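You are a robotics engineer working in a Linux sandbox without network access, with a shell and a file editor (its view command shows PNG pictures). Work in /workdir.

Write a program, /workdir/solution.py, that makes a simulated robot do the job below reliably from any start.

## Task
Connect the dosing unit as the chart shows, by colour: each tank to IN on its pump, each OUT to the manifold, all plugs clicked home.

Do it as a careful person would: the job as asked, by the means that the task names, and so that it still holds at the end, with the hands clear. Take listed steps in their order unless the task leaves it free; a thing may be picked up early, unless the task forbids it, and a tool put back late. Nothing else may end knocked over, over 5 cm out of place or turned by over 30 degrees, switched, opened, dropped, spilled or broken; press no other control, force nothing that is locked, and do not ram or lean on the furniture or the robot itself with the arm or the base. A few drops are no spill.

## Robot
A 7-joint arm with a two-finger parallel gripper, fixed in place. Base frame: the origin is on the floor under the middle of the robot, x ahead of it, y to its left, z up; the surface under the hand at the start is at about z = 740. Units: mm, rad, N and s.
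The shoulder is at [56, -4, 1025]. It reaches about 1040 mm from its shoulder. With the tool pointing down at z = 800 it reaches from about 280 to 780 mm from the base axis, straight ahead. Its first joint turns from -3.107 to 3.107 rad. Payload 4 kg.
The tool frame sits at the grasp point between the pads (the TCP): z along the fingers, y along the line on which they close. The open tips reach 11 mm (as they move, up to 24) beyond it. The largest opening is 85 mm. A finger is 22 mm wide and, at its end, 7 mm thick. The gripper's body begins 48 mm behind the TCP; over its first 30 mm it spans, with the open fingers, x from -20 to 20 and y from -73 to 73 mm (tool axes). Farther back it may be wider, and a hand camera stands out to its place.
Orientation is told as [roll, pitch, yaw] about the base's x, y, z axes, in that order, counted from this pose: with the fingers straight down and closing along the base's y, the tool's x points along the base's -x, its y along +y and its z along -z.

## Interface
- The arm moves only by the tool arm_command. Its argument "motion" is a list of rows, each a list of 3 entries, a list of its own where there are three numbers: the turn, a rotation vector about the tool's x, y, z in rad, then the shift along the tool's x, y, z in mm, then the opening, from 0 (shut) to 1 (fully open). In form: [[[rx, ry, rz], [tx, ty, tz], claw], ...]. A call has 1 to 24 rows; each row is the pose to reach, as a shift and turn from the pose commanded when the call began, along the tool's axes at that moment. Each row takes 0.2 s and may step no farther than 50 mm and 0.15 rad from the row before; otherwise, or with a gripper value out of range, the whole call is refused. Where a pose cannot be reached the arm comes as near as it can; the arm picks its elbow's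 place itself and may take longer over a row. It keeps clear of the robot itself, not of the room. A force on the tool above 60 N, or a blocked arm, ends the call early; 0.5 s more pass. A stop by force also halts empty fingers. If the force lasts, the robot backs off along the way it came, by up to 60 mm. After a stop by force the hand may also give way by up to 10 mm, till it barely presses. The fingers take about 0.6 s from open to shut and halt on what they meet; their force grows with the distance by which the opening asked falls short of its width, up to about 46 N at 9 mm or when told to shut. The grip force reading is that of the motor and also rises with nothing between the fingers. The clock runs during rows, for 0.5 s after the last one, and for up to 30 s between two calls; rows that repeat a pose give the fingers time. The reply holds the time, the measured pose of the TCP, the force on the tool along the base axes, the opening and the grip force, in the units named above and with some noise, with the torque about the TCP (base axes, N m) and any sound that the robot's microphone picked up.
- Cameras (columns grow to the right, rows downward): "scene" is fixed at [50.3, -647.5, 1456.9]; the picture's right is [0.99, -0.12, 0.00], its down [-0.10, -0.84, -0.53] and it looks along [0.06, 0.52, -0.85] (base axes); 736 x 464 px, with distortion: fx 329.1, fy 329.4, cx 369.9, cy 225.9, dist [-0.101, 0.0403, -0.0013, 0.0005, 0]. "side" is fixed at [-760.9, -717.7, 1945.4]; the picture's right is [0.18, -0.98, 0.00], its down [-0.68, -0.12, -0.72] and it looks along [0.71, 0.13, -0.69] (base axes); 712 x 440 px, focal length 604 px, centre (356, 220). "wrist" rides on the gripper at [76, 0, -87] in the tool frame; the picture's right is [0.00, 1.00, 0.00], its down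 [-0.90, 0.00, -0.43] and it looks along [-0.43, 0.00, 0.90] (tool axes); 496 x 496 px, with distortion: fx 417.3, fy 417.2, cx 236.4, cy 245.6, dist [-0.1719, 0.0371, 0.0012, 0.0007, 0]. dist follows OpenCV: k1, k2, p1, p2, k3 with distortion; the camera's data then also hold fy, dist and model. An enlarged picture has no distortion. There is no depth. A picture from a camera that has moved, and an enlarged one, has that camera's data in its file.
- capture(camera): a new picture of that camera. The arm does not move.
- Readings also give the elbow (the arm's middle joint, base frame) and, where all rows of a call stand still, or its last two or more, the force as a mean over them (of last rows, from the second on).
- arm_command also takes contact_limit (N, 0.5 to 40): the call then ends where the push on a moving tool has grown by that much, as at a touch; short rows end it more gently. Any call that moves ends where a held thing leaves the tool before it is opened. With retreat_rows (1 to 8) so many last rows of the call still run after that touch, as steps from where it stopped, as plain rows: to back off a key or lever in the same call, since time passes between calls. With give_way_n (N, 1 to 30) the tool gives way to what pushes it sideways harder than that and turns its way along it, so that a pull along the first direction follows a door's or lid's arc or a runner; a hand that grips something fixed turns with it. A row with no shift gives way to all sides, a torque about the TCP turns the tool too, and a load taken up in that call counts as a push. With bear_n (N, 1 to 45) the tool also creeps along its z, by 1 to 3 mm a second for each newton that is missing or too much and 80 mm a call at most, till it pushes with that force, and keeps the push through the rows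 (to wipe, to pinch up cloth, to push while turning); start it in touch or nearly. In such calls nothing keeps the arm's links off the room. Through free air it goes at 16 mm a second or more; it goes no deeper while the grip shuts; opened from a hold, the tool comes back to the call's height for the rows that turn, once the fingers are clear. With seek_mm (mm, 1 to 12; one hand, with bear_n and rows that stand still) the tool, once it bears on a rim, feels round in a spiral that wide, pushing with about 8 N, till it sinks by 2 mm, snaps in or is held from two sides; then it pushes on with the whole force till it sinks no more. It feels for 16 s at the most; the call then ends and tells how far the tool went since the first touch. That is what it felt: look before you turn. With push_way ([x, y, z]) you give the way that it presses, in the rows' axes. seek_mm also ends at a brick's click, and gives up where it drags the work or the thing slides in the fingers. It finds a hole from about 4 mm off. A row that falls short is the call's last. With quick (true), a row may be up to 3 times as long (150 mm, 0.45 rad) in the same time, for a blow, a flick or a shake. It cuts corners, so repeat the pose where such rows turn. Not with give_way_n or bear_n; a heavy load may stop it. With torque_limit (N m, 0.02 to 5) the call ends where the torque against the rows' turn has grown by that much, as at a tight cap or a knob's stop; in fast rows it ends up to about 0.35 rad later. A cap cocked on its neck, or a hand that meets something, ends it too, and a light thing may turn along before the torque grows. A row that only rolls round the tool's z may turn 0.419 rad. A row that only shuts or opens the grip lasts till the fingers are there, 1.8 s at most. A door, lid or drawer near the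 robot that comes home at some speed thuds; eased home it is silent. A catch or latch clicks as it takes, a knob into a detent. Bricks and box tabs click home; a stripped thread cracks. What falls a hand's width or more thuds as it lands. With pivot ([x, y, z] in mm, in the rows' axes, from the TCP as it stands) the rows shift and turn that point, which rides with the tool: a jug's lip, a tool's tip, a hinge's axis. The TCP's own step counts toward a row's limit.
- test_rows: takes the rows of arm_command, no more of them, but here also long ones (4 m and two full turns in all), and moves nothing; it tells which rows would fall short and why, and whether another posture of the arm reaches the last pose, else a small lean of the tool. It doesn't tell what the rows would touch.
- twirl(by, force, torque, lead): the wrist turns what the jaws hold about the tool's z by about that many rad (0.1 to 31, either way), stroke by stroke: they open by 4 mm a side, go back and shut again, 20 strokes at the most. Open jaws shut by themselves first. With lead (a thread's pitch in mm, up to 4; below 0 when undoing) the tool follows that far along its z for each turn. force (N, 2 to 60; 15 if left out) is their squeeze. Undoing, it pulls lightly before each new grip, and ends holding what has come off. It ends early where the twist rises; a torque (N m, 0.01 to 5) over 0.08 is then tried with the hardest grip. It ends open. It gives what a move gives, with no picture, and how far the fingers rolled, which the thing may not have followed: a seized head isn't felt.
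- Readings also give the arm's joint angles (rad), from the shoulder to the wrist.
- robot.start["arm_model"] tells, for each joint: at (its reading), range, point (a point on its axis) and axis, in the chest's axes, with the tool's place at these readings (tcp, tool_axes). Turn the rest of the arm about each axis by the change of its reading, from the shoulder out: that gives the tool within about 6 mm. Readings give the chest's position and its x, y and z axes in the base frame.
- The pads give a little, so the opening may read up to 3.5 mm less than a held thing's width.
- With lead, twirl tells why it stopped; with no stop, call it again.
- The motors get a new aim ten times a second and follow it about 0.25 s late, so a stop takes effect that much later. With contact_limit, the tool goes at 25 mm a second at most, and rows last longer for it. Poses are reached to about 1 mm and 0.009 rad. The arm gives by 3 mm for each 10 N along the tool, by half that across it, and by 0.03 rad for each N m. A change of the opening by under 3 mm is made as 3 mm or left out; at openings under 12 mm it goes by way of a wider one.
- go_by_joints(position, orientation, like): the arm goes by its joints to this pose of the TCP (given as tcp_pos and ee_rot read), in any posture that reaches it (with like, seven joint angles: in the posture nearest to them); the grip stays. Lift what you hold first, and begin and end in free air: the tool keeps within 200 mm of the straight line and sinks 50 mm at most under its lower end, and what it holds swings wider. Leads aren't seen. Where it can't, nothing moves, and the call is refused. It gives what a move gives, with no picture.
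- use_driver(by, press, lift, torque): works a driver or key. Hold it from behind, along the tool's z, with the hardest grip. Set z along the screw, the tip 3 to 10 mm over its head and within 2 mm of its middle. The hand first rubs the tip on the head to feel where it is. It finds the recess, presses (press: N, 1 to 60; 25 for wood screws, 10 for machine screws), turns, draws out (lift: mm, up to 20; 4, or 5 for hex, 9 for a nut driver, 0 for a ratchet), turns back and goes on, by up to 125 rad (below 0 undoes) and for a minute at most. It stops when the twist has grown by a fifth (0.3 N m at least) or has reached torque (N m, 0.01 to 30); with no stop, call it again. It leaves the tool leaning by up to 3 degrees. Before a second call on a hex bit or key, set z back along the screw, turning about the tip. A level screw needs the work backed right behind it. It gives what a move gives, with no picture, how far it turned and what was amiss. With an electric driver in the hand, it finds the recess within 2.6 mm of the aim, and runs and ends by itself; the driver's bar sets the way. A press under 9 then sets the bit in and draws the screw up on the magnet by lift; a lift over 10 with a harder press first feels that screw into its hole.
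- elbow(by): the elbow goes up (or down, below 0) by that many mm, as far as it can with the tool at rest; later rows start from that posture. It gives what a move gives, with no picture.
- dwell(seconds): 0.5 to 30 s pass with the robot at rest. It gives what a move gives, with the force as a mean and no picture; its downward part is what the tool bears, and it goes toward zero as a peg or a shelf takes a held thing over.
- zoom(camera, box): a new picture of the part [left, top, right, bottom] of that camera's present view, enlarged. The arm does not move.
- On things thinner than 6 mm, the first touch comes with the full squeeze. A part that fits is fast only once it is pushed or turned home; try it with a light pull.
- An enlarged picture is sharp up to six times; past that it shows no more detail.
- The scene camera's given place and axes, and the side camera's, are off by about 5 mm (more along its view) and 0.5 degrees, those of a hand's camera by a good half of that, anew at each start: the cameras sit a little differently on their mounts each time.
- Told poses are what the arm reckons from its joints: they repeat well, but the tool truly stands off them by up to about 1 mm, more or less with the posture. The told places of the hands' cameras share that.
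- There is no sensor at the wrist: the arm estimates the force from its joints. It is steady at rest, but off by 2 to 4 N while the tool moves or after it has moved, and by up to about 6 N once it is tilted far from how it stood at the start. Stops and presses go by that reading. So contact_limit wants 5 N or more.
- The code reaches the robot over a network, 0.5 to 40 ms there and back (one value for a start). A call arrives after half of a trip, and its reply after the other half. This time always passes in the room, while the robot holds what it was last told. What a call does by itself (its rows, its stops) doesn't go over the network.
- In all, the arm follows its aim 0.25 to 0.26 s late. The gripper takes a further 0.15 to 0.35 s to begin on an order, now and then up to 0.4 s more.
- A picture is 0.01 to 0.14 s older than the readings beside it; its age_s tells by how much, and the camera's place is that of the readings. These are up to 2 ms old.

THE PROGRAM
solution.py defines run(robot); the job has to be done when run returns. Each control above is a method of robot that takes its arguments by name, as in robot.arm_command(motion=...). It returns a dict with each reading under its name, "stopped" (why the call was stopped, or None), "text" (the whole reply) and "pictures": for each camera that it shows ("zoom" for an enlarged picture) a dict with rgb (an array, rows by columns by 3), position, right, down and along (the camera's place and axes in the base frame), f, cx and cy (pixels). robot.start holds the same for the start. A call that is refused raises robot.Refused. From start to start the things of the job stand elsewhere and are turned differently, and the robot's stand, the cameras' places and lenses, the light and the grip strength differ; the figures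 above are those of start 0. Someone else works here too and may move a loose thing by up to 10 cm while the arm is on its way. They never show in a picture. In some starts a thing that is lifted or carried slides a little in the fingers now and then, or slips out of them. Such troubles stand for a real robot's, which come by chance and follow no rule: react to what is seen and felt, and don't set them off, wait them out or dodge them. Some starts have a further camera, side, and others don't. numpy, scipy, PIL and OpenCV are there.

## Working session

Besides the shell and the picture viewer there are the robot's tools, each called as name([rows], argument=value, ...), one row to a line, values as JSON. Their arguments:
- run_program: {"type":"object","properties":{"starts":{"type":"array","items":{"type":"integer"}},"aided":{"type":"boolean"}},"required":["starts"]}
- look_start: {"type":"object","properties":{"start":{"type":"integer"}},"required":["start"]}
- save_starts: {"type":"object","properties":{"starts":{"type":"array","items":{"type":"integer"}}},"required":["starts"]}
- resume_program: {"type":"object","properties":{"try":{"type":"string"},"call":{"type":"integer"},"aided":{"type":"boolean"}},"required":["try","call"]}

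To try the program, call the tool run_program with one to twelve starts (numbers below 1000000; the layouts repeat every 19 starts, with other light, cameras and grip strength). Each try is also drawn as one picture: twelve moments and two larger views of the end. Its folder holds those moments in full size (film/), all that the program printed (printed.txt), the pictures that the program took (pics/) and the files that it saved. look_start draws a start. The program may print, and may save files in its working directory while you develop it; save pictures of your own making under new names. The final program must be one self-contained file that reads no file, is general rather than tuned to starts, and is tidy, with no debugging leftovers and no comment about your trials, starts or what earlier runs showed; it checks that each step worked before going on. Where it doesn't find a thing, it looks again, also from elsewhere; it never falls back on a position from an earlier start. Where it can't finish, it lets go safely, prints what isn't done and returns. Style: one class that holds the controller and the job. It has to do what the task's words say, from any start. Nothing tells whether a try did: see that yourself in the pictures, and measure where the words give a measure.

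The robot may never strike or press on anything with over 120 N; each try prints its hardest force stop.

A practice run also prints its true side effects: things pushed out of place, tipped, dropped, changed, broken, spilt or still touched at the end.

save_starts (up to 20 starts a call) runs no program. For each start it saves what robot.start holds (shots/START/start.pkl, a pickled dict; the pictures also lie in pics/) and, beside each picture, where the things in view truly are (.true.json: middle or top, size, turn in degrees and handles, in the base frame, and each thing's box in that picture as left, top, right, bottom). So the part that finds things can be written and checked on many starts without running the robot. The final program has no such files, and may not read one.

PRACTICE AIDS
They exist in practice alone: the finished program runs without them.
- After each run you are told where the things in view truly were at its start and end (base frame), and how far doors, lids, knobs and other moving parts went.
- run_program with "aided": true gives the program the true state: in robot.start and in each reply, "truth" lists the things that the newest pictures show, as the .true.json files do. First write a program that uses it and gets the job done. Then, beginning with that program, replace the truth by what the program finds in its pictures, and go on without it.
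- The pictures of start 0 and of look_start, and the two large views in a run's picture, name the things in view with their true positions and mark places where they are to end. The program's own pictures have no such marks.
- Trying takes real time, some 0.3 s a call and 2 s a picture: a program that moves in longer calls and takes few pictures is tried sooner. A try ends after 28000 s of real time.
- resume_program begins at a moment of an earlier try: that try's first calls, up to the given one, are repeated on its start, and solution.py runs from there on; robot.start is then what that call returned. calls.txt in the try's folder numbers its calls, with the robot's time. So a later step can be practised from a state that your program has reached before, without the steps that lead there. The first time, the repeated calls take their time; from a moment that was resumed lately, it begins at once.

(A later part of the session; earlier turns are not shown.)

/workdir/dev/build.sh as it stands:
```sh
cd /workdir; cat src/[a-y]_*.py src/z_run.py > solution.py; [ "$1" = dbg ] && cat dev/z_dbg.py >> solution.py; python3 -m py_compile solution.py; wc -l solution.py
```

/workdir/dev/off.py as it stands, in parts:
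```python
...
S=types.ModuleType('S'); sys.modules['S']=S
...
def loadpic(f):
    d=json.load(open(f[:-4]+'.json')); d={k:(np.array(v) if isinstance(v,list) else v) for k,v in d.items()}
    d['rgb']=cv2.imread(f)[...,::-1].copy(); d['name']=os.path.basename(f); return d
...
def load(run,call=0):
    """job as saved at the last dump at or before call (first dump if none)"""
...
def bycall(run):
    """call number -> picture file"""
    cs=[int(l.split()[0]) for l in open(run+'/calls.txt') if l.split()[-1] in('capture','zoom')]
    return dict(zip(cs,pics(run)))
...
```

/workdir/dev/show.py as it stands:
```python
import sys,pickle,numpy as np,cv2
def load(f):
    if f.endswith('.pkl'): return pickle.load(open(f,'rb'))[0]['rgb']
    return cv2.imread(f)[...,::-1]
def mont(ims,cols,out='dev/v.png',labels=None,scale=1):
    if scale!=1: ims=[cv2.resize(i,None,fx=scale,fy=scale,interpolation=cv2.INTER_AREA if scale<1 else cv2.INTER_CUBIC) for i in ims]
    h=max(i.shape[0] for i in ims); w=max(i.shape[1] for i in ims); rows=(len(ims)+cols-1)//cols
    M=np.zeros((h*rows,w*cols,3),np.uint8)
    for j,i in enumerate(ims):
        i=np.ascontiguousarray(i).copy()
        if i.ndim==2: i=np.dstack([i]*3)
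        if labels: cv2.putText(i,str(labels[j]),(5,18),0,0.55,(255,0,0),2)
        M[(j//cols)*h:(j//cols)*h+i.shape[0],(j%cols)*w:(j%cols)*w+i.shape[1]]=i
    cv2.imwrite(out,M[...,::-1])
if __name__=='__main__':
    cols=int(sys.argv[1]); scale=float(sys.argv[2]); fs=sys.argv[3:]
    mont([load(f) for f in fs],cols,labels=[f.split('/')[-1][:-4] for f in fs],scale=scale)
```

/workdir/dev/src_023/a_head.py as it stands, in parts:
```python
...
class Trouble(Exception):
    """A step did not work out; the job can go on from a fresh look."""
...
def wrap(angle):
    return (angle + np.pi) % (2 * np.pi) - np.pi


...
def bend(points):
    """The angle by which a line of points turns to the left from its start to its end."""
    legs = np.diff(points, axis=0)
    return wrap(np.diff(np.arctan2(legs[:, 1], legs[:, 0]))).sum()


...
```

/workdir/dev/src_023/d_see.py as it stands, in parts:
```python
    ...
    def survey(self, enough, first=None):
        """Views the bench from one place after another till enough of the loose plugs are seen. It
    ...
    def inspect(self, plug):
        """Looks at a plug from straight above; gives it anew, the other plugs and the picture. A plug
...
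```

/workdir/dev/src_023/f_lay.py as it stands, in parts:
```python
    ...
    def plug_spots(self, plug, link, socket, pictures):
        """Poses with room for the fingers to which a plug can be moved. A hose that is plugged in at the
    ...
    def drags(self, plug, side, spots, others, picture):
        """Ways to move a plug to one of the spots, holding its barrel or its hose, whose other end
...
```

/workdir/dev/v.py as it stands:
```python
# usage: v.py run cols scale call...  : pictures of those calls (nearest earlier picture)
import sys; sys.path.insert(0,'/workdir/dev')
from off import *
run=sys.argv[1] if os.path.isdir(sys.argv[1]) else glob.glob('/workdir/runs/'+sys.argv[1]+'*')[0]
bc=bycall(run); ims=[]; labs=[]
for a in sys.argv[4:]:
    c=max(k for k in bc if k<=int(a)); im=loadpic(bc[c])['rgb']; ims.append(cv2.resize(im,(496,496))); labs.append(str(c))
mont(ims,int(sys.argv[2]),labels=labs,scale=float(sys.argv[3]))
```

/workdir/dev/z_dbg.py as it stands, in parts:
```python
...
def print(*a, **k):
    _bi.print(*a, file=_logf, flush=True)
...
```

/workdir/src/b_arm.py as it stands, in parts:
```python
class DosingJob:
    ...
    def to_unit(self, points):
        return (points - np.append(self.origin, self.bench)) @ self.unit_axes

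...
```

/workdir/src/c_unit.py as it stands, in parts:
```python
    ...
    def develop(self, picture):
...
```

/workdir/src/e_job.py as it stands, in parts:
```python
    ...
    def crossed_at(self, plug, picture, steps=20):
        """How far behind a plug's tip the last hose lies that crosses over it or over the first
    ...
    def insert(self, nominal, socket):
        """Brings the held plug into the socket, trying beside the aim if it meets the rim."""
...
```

View /workdir/dev/v.png

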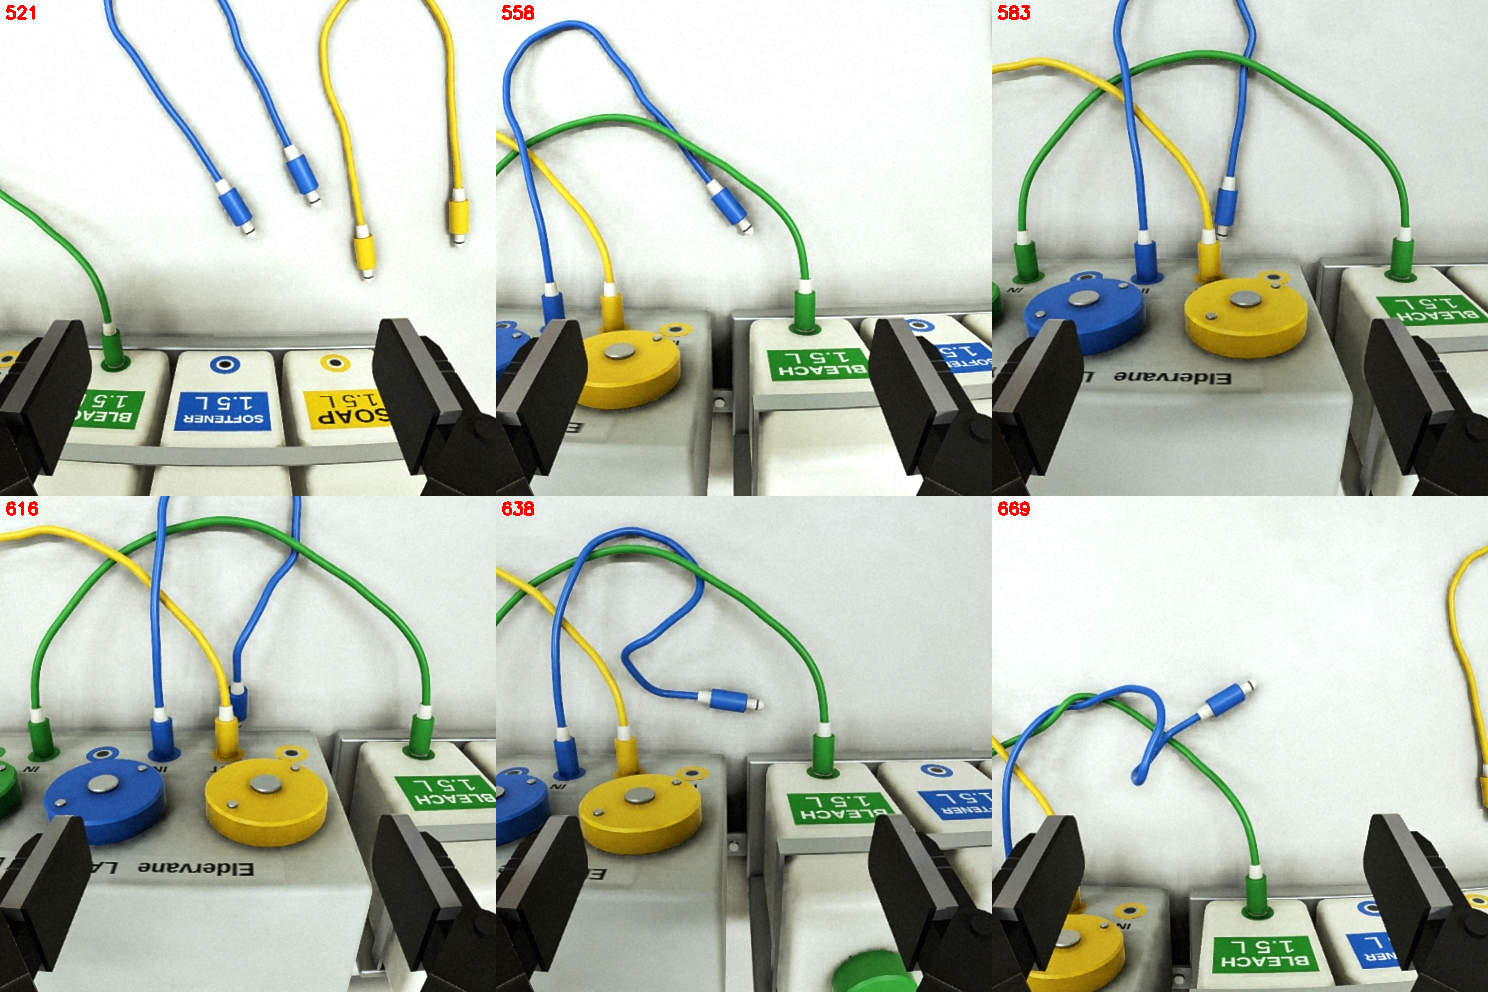

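```bash
cd /workdir; sed -n '559,581p' runs/023_start78/calls.txt; ls runs/023_start78 | head -30; cat > dev/t18.py <<'E'
# offline: replay the choice of a drag:  RUN inspect_call survey_call...
import sys; sys.path.insert(0,'/workdir/dev')
from off import *
run=glob.glob('/workdir/runs/'+sys.argv[1]+'*')[0]; call=int(sys.argv[2]); job,_=load(run,call); bc=bycall(run)
job.state=dict(job.state); job.state['joint angles']=job.last_joints
ps=[job.develop(loadpic(bc[int(c)])) for c in sys.argv[3:]]; pic=job.develop(loadpic(bc[call]))
it=iter(ps)
def ld(*a,**k):
    try: return next(it)
    except StopIteration: raise S.Trouble('x')
job.look_down=ld
link=[l for l in job.links if l.ends_in==1][0]; filled=link.inner if link.inner.filled else link.outer
plugs,pp=job.survey(lambda seen: any(p.mate is filled for p in seen), filled.place)
plug=next(p for p in plugs if p.mate is filled); job.look_down=lambda *a,**k: pic; job.setbacks+=[plug.centre]
plug,others,picture=job.inspect(plug); job.setbacks.pop()
U=lambda p: job.to_unit(p).round().astype(int).tolist()
print('plug',U(plug.centre),'crossed',job.crossed_at(plug,picture,30),'bend',np.degrees(S.bend(plug.hose)))
socket=filled.partner
spots=job.plug_spots(plug,link,socket,pp+[picture]); print([(U(s.centre),int(np.degrees(S.wrap(s.yaw-job.facing))),round(s.score,1)) for s in spots])
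opts=sorted(job.drags(plug,link.side if socket is link.inner else -link.side,spots,others,picture),key=lambda o:o[0]); print(len(opts),'options')
last=None
for cost,point,grip,poses in opts:
    if last is point: continue
    last=point
    print('%.1f'%cost,U(point),*[str(U(p))+'%d'%np.degrees(S.wrap(np.arctan2(-r[0,1],r[1,1])-job.facing)) for p,r in poses])
E
python3 dev/t18.py 023_start78 558 555 | head -24
```

```text
559 1250.0 s arm_command
560 1251.0 s go_by_joints
561 1264.5 s go_by_joints
562 1266.4 s go_by_joints
563 1267.1 s arm_command
564 1269.2 s arm_command
565 1271.9 s arm_command
566 1272.6 s arm_command
567 1273.7 s arm_command
568 1279.0 s arm_command
569 1284.1 s arm_command
570 1285.6 s go_by_joints
571 1286.6 s go_by_joints
572 1290.1 s dwell
573 1291.5 s go_by_joints
574 1293.8 s arm_command
575 1294.9 s arm_command
576 1296.2 s arm_command
577 1297.3 s arm_command
578 1299.3 s go_by_joints
579 1300.8 s arm_command
580 1300.8 s capture
581 1304.0 s go_by_joints
calls.txt
film
film.png
job_0036.pkl
job_0057.pkl
job_0099.pkl
job_0141.pkl
job_0184.pkl
job_0219.pkl
job_0262.pkl
job_0301.pkl
job_0339.pkl
job_0396.pkl
job_0436.pkl
job_0483.pkl
job_0516.pkl
job_0555.pkl
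job_0580.pkl
job_0605.pkl
job_0613.pkl
job_0635.pkl
job_0666.pkl
job_0720.pkl
job_0759.pkl
job_0805.pkl
job_0844.pkl
job_0888.pkl
job_0928.pkl
log.txt
pics
plug [237, 88, 8] crossed 105.0 bend 143.01026566465384
[([182, 150, 8], 29, np.float64(-0.9)), ([212, 170, 8], 29, np.float64(-0.9)), ([162, 130, 8], 29, np.float64(-1.0)), ([252, 190, 8], 45, np.float64(-1.1)), ([202, 170, 8], 59, np.float64(-1.2))]
51 options
4.7 [304, 173, 4] [377, 271, 30]36 [377, 271, 145]36 [217, 226, 142]29 [217, 226, 27]29
7.3 [235, 85, 8] [234, 84, 30]37 [234, 84, 100]37 [179, 146, 97]29 [179, 146, 27]29
7.3 [231, 80, 8] [230, 79, 30]37 [230, 79, 98]37 [176, 140, 95]29 [176, 140, 27]29
7.3 [235, 85, 8] [234, 84, 30]37 [234, 84, 100]37 [209, 166, 97]29 [209, 166, 27]29
7.3 [231, 80, 8] [230, 79, 30]37 [230, 79, 98]37 [206, 160, 95]29 [206, 160, 27]29
7.5 [235, 85, 8] [234, 84, 30]37 [234, 84, 100]37 [159, 126, 97]29 [159, 126, 27]29
7.5 [231, 80, 8] [230, 79, 30]37 [230, 79, 98]37 [156, 120, 95]29 [156, 120, 27]29
7.5 [235, 85, 8] [234, 84, 30]37 [234, 84, 100]37 [248, 186, 97]45 [248, 186, 27]45
7.5 [231, 80, 8] [230, 79, 30]37 [230, 79, 98]37 [244, 182, 95]45 [244, 182, 27]45
7.5 [235, 85, 8] [234, 84, 30]-142 [234, 84, 100]-142 [179, 146, 97]-150 [179, 146, 27]-150
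7.5 [231, 80, 8] [230, 79, 30]-142 [230, 79, 98]-142 [176, 140, 95]-150 [176, 140, 27]-150
7.5 [235, 85, 8] [234, 84, 30]-142 [234, 84, 100]-142 [209, 166, 97]-150 [209, 166, 27]-150
7.5 [231, 80, 8] [230, 79, 30]-142 [230, 79, 98]-142 [206, 160, 95]-150 [206, 160, 27]-150
7.6 [235, 85, 8] [234, 84, 30]37 [234, 84, 100]37 [197, 167, 97]59 [197, 167, 27]59
7.6 [231, 80, 8] [230, 79, 30]37 [230, 79, 98]37 [192, 164, 95]59 [192, 164, 27]59
7.6 [235, 85, 8] [234, 84, 30]-142 [234, 84, 100]-142 [159, 126, 97]-150 [159, 126, 27]-150
7.6 [231, 80, 8] [230, 79, 30]-142 [230, 79, 98]-142 [156, 120, 95]-150 [156, 120, 27]-150
7.7 [239, 90, 8] [237, 88, 30]37 [237, 88, 102]37 [182, 151, 99]29 [182, 151, 27]29
7.7 [235, 85, 8] [234, 84, 30]-142 [234, 84, 100]-142 [248, 186, 97]-135 [248, 186, 27]-135
7.7 [231, 80, 8] [230, 79, 30]-142 [230, 79, 98]-142 [244, 182, 95]-135 [244, 182, 27]-135
7.8 [235, 85, 8] [234, 84, 30]-142 [234, 84, 100]-142 [197, 167, 97]-120 [197, 167, 27]-120
```

```bash
cd /workdir; python3 dev/v.py 023_start82 3 1.0 544 592 621; python3 dev/t18.py 023_start82 592 $(grep -E 'capture' runs/023_start82/calls.txt | awk '$1>575 && $1<590{print $1}') | head -12; sed -n '/^#593/,/^#622/p' runs/023_start82/log.txt | grep grip; cat dev/xp.sh; cat dev/x7.py 2>/dev/null | head -30; ls dev
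```

```text
plug [453, 103, 8] crossed 105.0 bend 249.35123244093438
[([233, 180, 8], 45, np.float64(-1.7)), ([193, 160, 8], 45, np.float64(-1.8)), ([173, 140, 8], 29, np.float64(-1.9)), ([193, 160, 8], 15, np.float64(-2.0)), ([263, 180, 8], 45, np.float64(-2.2))]
30 options
8.4 [462, 100, 8] [464, 99, 30]-72 [464, 99, 98]-72 [225, 172, 95]45 [225, 172, 27]45
9.2 [456, 102, 8] [458, 101, 30]-72 [458, 101, 100]-72 [229, 176, 97]45 [229, 176, 27]45
9.3 [462, 100, 8] [462, 100, 28]107 [462, 100, 95]107 [186, 154, 92]-134 [186, 154, 25]-134
9.3 [456, 102, 8] [458, 101, 30]107 [458, 101, 100]107 [229, 176, 97]-134 [229, 176, 27]-134
9.3 [462, 100, 8] [462, 100, 28]-72 [462, 100, 95]-72 [168, 132, 92]29 [168, 132, 25]29
9.3 [456, 102, 8] [458, 101, 30]-72 [458, 101, 100]-72 [189, 156, 97]45 [189, 156, 27]45
9.4 [462, 100, 8] [462, 100, 28]107 [462, 100, 95]107 [168, 132, 92]-150 [168, 132, 25]-150
9.4 [456, 102, 8] [458, 101, 30]107 [458, 101, 100]107 [189, 156, 97]-134 [189, 156, 27]-134
9.4 [462, 100, 8] [462, 100, 28]-72 [462, 100, 95]-72 [190, 151, 92]15 [190, 151, 25]15
    #603 grip[464, 99, 27] w16 lean20 dz -0.5 width 15.7
# usage: dev/xp.sh RUN CALL experiment.py  -> solution.py for resume_program
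cd /workdir; sh dev/build.sh dbg >/dev/null
python3 - "$1" "$2" >> solution.py <<'P'
import sys,glob,base64
run,call=sys.argv[1],int(sys.argv[2])
ds=sorted(glob.glob('/workdir/runs/'+run+'/job_*.pkl')); ok=[f for f in ds if int(f[-8:-4])<=call] or ds[:1]
print("import base64 as _b64\n_STATE=%r\n_CALL=%d"%(base64.b64encode(open(ok[-1],'rb').read()),call))
print('''def resumed(robot, opening):
    job = DosingJob.__new__(DosingJob); d = _pk.loads(_b64.b64decode(_STATE)); socks = d.pop('sockets')
    job.__dict__.update(d); job.robot = _Rob(robot); job.robot.n = _CALL; job.state = robot.start; job.doubtful = []
    job.sockets = [Socket(*s) for s in socks]
    for i, s in enumerate(job.sockets): s.partner = job.sockets[i ^ 1]
    job.links = []; job.plan_links(); job.__dict__.setdefault('expected', []); job.checked = False; job.random = np.random.default_rng(0)
    for s in job.sockets: s.home = s.filled
    if 'tcp_pos' not in job.state or job.state['tcp_pos'] is None: job.state = job.robot.dwell(seconds=0.5)
    job.aim = job.pose(); job.opening = float(opening)
    return job''')
P
cat "$3" >> solution.py; python3 -m py_compile solution.py
def snap(job, name):
    p = job.pose()[0]; cam = job.robot.capture(camera='scene')['pictures']['scene']
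    px = job.project(cam, p, np.zeros(6)); h = 60
    job.robot.zoom(camera='scene', box=[int(px[0] - h), int(px[1] - h * .7), int(px[0] + h), int(px[1] + h * .7)])
    job.robot.capture(camera='wrist')
    print('#%d %s at %s F %s open %.0f' % (job.robot.n, name, job.to_unit(p), np.array(job.state['force']) @ job.unit_axes, job.state['grip_width']))
def run(robot):
    job = resumed(robot, 16); job.opening = float(min(job.state['grip_width'], 85))
    snap(job, 'start'); place, axes = job.aim
    top = np.append(place[:2], job.bench + 260) + 30 * job.unit_axes[:, 1]
    for twist in (1.0, -1.0, 0):
        r = job.slide(top, axes, step=20, contact_limit=8); print('rise', r['stopped']); snap(job, 'risen')
        if not r['stopped']: break
        job.slide(place, axes); job.shed(); snap(job, 'slack')
        job.slide(place, turn(2, twist) @ axes, contact_limit=12); snap(job, 'twisted'); axes = job.aim[1]
base.py
build.sh
col.py
core0.py
ed.py
fe.py
fe2.py
head.py
kin.py
l.sh
land.py
lay.png
lay.py
log.sh
ls.py
m.py
m_scene_0.png
m_scene_12.png
m_scene_18.png
m_scene_6.png
m_side_0.png
m_side_12.png
m_side_18.png
m_side_6.png
m_wrist_0.png
m_wrist_12.png
m_wrist_18.png
m_wrist_6.png
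meas.py
mont.py
off.py
pole.py
show.py
src_013
src_016
src_021
src_023
t1.py
t10.py
t11.py
t12.py
t13.py
t14.py
t15.py
t16.py
t17.py
t18.py
t2.py
t3.py
t4.py
t5.py
t6.py
t7.py
t8.py
t9.py
v.png
v.py
v2.png
x1.py
x2.py
x3.py
x4.py
x5.py
x6.py
x7.py
xp.sh
z_dbg.py
```

View /workdir/dev/v.png

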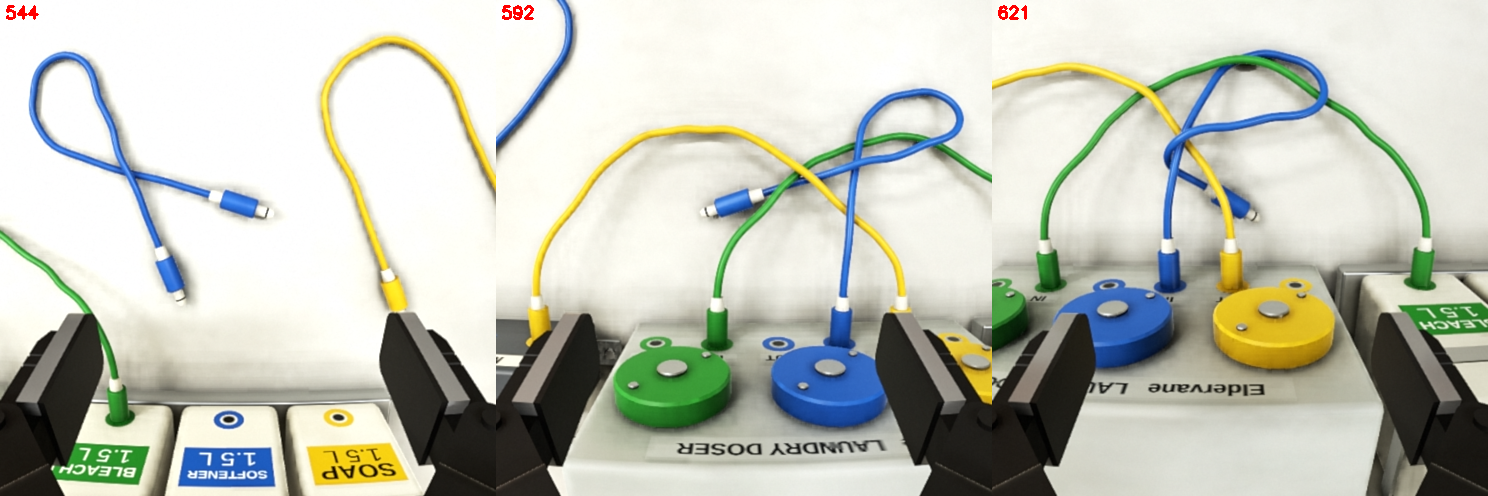

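```bash
cd /workdir; cat dev/ls.py | head -30; for r in runs/021*; do echo $r; grep -vE 'grip\[|REFUSED' $r/log.txt | cut -c1-150 | head -34; done | head -120
```

```text
import sys,glob,re,numpy as np
R={}
for run in sorted(glob.glob('/workdir/runs/'+sys.argv[1]+'*')):
    o=[]
    for l in open(run+'/log.txt'):
        m=re.match(r'LAND (\w+) (-?1) off (-?\d+) lean (\S+) tilt (\S+) : (.*)',l)
        if m:
            v=list(map(int,m[6].split())); R.setdefault(m[1],[]).append(v+[float(m[5])]); o.append('%s%s(%s):%d,%d'%(m[1],'LR'[m[2]=='1'],m[5],v[0],v[2]))
        elif 'Trying' in l: o.append('T')
    print(run[-2:],*o)
for k,v in R.items():
    v=np.array(v); print(k,len(v),'inner %.0f+-%.0f ahead %.0f | outer %.0f+-%.0f ahead %.0f | width %.0f+-%.0f'%(v[:,0].mean(),v[:,0].std(),v[:,1].mean(),v[:,2].mean(),v[:,2].std(),v[:,3].mean(),(v[:,2]-v[:,0]).mean(),(v[:,2]-v[:,0]).std()))
runs/021_start67
#13 t13 calibrate 
    err [-0.2 -0.8 -1.3 -3.7 -4.2  1.1] bench 742.0 dist 660 facing 45
    #44 survey 2p: b-18/166 b71/166 y156/157 y239/192
    #70 survey 1p: b-195/183 b-166/181
LAND A -1 off 60 lean 0.00 tilt -0.22 : 100 -24 124 -9
    #97 survey 1p: b-223/198 b-186/175
LAND C -1 off 10 lean 0.00 tilt -0.27 : 127 -22 170 -29
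    #124 survey 1p: b-208/206 b-121/123
LAND D -1 off 0 lean 0.00 tilt -0.19 : 29 -1 148 -21
    #149 survey 1p: b-212/186 b-121/128
LAND A -1 off 0 lean 0.00 tilt -0.22 : 49 -4 156 -22
    #175 survey 1p: b-212/213 b-113/118
LAND C -1 off 0 lean 0.00 tilt -0.17 : 20 -2 155 -24
    #202 survey 1p: b-207/180 b-98/116
LAND D -1 off 0 lean 0.00 tilt -0.28 : 24 -2 149 -19
    #227 survey 1p: b-204/198 b-111/118
LAND A -1 off 0 lean 0.00 tilt -0.15 : 19 -3 140 -16
    #253 survey 1p: b-217/191 b-94/114
LAND C -1 off 0 lean 0.00 tilt -0.25 : 19 -2 162 -25
    #280 survey 1p: b-208/204 b-111/118
LAND D -1 off 0 lean 0.00 tilt -0.19 : 18 -3 147 -19
    #283 survey 1p: y214/300? y411/72 g457/150* g499/82 g563/58?* g588/97 b637/79 b726/88
    #309 survey 1p: g328/389? g588/96 b784/101 b881/157
LAND A 1 off 0 lean 0.00 tilt 0.00 : -24 -12 87 -4
    #335 survey 1p: g309/335? g588/97 b757/105 b878/147
LAND C 1 off 0 lean 0.00 tilt -0.02 : -31 -13 96 -5
    #361 survey 1p: g318/363? g588/97 b769/95 b888/163
LAND D 1 off 0 lean 0.00 tilt -0.01 : -40 -16 95 -5
    #386 survey 1p: g309/331? g588/97 b754/104 b877/146
LAND A 1 off 0 lean 0.00 tilt 0.00 : -35 -14 94 -5
    #412 survey 1p: g329/391? g588/96 b769/95 b887/162
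LAND C 1 off 0 lean 0.00 tilt -0.00 : -40 -16 95 -5
    #438 survey 1p: g309/331? g588/96 b749/104 b879/147
LAND D 1 off 0 lean 0.00 tilt -0.04 : -39 -16 96 -4
runs/021_start69
#10 t10 calibrate 
    err [ 0.8 -0.9 -1.1 -8.3 -3.1  1. ] bench 738.9 dist 610 facing 0
    #38 survey 1p: b-15/90* b70/62* y139/142 g204/89 y220/172 g482/421?
    #64 survey 1p: b-210/202 b-128/126 y12/631? y28/623? y82/200 y117/192
LAND A -1 off 30 lean 0.00 tilt -0.01 : 37 0 149 -16
    #90 survey 1p: b-212/195 y-76/541? b-74/108 y-70/532? y82/200 y116/192
LAND C -1 off 0 lean 0.00 tilt -0.02 : -1 -3 159 -30
    #116 survey 1p: b-213/222 b-92/107 y27/624? y54/636? y83/200 y116/192
LAND D -1 off 0 lean 0.00 tilt -0.04 : -2 -4 162 -31
    #141 survey 1p: b-202/186 b-80/110 y-6/587? y55/625? y82/200 y116/192
LAND A -1 off 0 lean 0.00 tilt -0.00 : 5 -3 147 -26
    #167 survey 1p: b-211/219 b-94/108 y43/624? y82/200 y93/634? y116/192
LAND C -1 off 0 lean 0.00 tilt -0.01 : 0 -4 159 -29
    #194 survey 1p: b-207/188 b-74/109 y77/621? y82/200 y112/636? y116/192
LAND D -1 off 0 lean 0.00 tilt -0.06 : -1 -5 152 -25
    #219 survey 1p: b-203/208 b-90/106 y-1/629? y25/624? y82/200 y117/192
LAND A -1 off 0 lean 0.00 tilt -0.00 : -5 -4 146 -24
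    #245 survey 1p: b-212/195 b-75/108 y82/200 y92/633? y93/624? y117/192
LAND C -1 off 0 lean 0.00 tilt -0.02 : 0 -4 160 -30
    #271 survey 1p: b-208/213 b-91/107 y50/636? y82/200 y116/192 y197/585?
LAND D -1 off 0 lean 0.00 tilt -0.04 : -2 -5 153 -27
    #274 survey 1p: y425/137 y529/154 g581/86* g651/144* b745/29 b833/49
    #299 survey 1p: g226/353?* g354/478? g582/86* g651/144 b794/106 b889/164
LAND A 1 off 0 lean 0.00 tilt -0.08 : -13 -11 96 -6
    #325 survey 1p: g290/385? g323/451?* y528/154 y573/596? g582/87* g652/144 b758/106 b885/151
LAND C 1 off 0 lean 0.00 tilt -0.15 : -31 -14 103 -7
    #352 survey 1p: g250/385?* g408/518? g582/86* g652/143 b786/100 b896/172
LAND D 1 off 0 lean 0.00 tilt -0.13 : -24 -10 107 -8
    #377 survey 1p: g282/369? g372/479?* y491/599? y528/154 g581/87* g651/144 b767/106 b891/157
LAND A 1 off 0 lean 0.00 tilt -0.09 : -23 -11 111 -10
    #403 survey 1p: g263/399?* g341/463? g582/86* g652/144 b775/98 b892/167
LAND C 1 off 0 lean 0.00 tilt -0.10 : -34 -15 100 -6
    #430 survey 1p: g281/366? g353/469?* y527/154 y563/597? g581/87* g651/144 b754/105 b881/149
LAND D 1 off 0 lean 0.00 tilt -0.18 : -34 -15 99 -6
runs/021_start74
#22 t23 calibrate 
    err [ 0.5 -0.7 -4.   2.6  0.6 -3.9] bench 741.9 dist 559 facing -0
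    #52 survey 1p: b13/173 b103/172 y150/57 y236/83
    #93 survey 6p: b-114/374 b-94/108 y151/57 y237/83 g295/87 g379/52 y416/136 y501/164
LAND A -1 off -65 lean 0.00 tilt -0.03 : 0 -4 165 -213
    #120 survey 1p: b-204/233 b-147/170 y150/58 y364/262?
LAND C -1 off 90 lean 0.00 tilt -0.18 : 89 -33 166 -68
    #162 survey 6p: b-204/200 b-174/-244? y151/57 y237/83 g295/86 g379/51 y416/135 y502/163
LAND D -1 off 45 lean 0.00 tilt -0.12 : -134 331 141 -18
Trying again no way
#166 t319 put_down 
    #184 survey 6p: b-204/200 b-182/-246? y151/57 y237/82 g295/86 g378/51 y417/135 y502/163
Trying again no way
#188 t348 put_down 
    #206 survey 6p: b-204/200 b-175/-244? y151/57 y237/83 g295/86 g379/51 y417/135 y502/164
Trying again no way
#210 t377 put_down 
    #228 survey 6p: b-204/200 b-174/-243? y151/57 y237/83 g295/87 g378/52 y416/135 y502/164
Trying again no way
#232 t406 put_down 
    #250 survey 6p: b-204/200 b-175/-243? y151/57 y237/83 g295/86 g378/51 y416/135 y502/163
Trying again no way
#254 t435 put_down 
    #272 survey 6p: b-204/200 b-176/-244? y151/57 y237/83 g295/86 g379/51 y417/135 y502/163
Trying again no way
#276 t464 put_down 
    #294 survey 6p: b-204/199 b-191/-244? y151/57 y237/83 g295/87 g379/51 y416/135 y502/164
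    #297 survey 1p: g380/53* g394/495?* y417/135 y503/164 g543/79 g632/84 b701/61 b790/51
    #322 survey 1p: g543/79 g633/84 b787/102 b887/162
LAND A 1 off 0 lean 0.00 tilt 0.00 : -21 -11 94 -5
    #348 survey 1p: g543/79 g633/83 b748/103 b877/146
LAND C 1 off 0 lean 0.00 tilt -0.05 : -40 -15 95 -4
    #374 survey 1p: g543/78 g633/83 b763/93 b889/163
LAND D 1 off 0 lean 0.00 tilt -0.08 : -47 -18 97 -4
runs/021_start75
#10 t8 calibrate 
    err [-0.8  1.   4.2 -6.6 -3.4 -1.6] bench 741.1 dist 660 facing 45
    #38 survey 1p: b8/107 b91/72 y238/69 y459/331?
    #64 survey 1p: b-196/197 b-99/110
LAND A -1 off 0 lean 0.00 tilt -0.15 : 4 -3 133 -20
    #90 survey 1p: b-191/173 b-89/115
LAND C -1 off 0 lean 0.00 tilt -0.25 : 14 -4 131 -19
    #117 survey 1p: b-191/192 b-94/107
LAND D -1 off -5 lean 0.00 tilt -0.19 : -1 -4 127 -18
    #142 survey 1p: b-190/172 b-106/122
LAND A -1 off 0 lean 0.00 tilt -0.22 : 32 -4 129 -18
    #168 survey 1p: b-201/202 b-94/109
LAND C -1 off 0 lean 0.00 tilt -0.17 : 0 -5 140 -21
    #195 survey 1p: b-201/181 b-82/111
```

```bash
cd /workdir; cat dev/land.py; python3 dev/land.py 023 | head -80
```

```text
# landing errors of berth moves, in the spot's frame (ahead, outward)
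import sys,glob,re,numpy as np
for pre in sys.argv[1:]:
  for run in sorted(glob.glob('/workdir/runs/'+pre+'*')):
    L=open(run+'/log.txt').read().split('\n'); prev=None; tgt=None; out=[]
    for l in L:
        m=re.search(r'survey \d+p: (.*)',l)
        if m:
            cur=[(c,int(a),int(b)) for c,a,b in re.findall(r'([ybg])(-?\d+)/(-?\d+)(?![\d?])',m[1])]
            if tgt and prev:
                c,s,o,y=tgt; new=[np.array(p[1:]) for p in cur if p[0]==c and all(q[0]!=c or np.hypot(p[1]-q[1],p[2]-q[2])>4 for q in prev)]
                side=-np.sign(y); ax=np.array([-np.sin(np.radians(y)),-np.cos(np.radians(y))]); la=np.array([-ax[1],ax[0]])*side
                e=sorted([((p-[s,o])@la,(p-[s,o])@ax) for p in new if np.linalg.norm(p-[s,o])<260])
                out.append('%s%d:'%(c,s)+' '.join('%d,%d'%(b,a) for a,b in e)+'|')
            prev=cur; tgt=None
        m=re.search(r' to (\w)\[(-?\d+), (-?\d+), 8\]/(-?\d+)',l)
        if m: tgt=(m[1],int(m[2]),int(m[3]),int(m[4]))
        if 'Trying' in l: tgt=None
    print(run[-2:],*out[:9])
78 y-64:-4,-40 -2,44| g808:2,-6 -31,159| b702:-12,-20 -4,79| y516:0,23 -10,94| g288:-5,-23 -12,141| b112:-28,80 -29,99|
79 g812:0,-22 -18,142| y-60:-3,-10 -6,99| b126:-29,0 -29,24| b126:-7,-18 1,74| g312:-17,-58 5,59| g812:-22,-85 0,3| g812:-18,-76 3,5| g822:-3,-35 -14,133| b716:-7,-31 -5,54|
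80 y-65:| g807:0,32 -18,133| b651:-112,-17 -120,14| y485:0,23 -9,96| y-85:0,57 -28,159| b111:-4,-10 -19,130| b651:-39,72 -40,101|
81 g808:| b702:-11,-30 -8,99| y-64:-7,-7 -9,106| b122:-3,-2 -16,121| g808:1,20 -15,132| y516:0,28 -8,83| g308:-8,-38 0,75|
82 y-64:| g288:| b132:-20,3 -50,76| g808:2,37 -22,134| b652:-5,50 -9,123| y-64:-7,-13 -9,108| g288:-27,-74 -3,25| y506:0,15 -7,95|
83 y-64:-1,102 -35,172| b112:-4,33 -9,73| g298:-19,-64 -1,20| b692:-12,-31 -5,90| g848:-1,63 -19,137|
84 b85:-2,-18 -15,122| b735:-4,-24 -5,101| g861:-6,-67 14,34| y-81:-4,-12 0,84| g281:-4,100 -5,126| y519:4,18 -10,106| g861:10,35|
85 g807:| g807:| g807:| b701:-6,-31 -16,-10| y-65:-5,3 -6,86| b121:-4,6 -13,109| g807:-3,-20 -9,111| y515:-6,15 -1,90| g277:-7,-36 -2,21|
```

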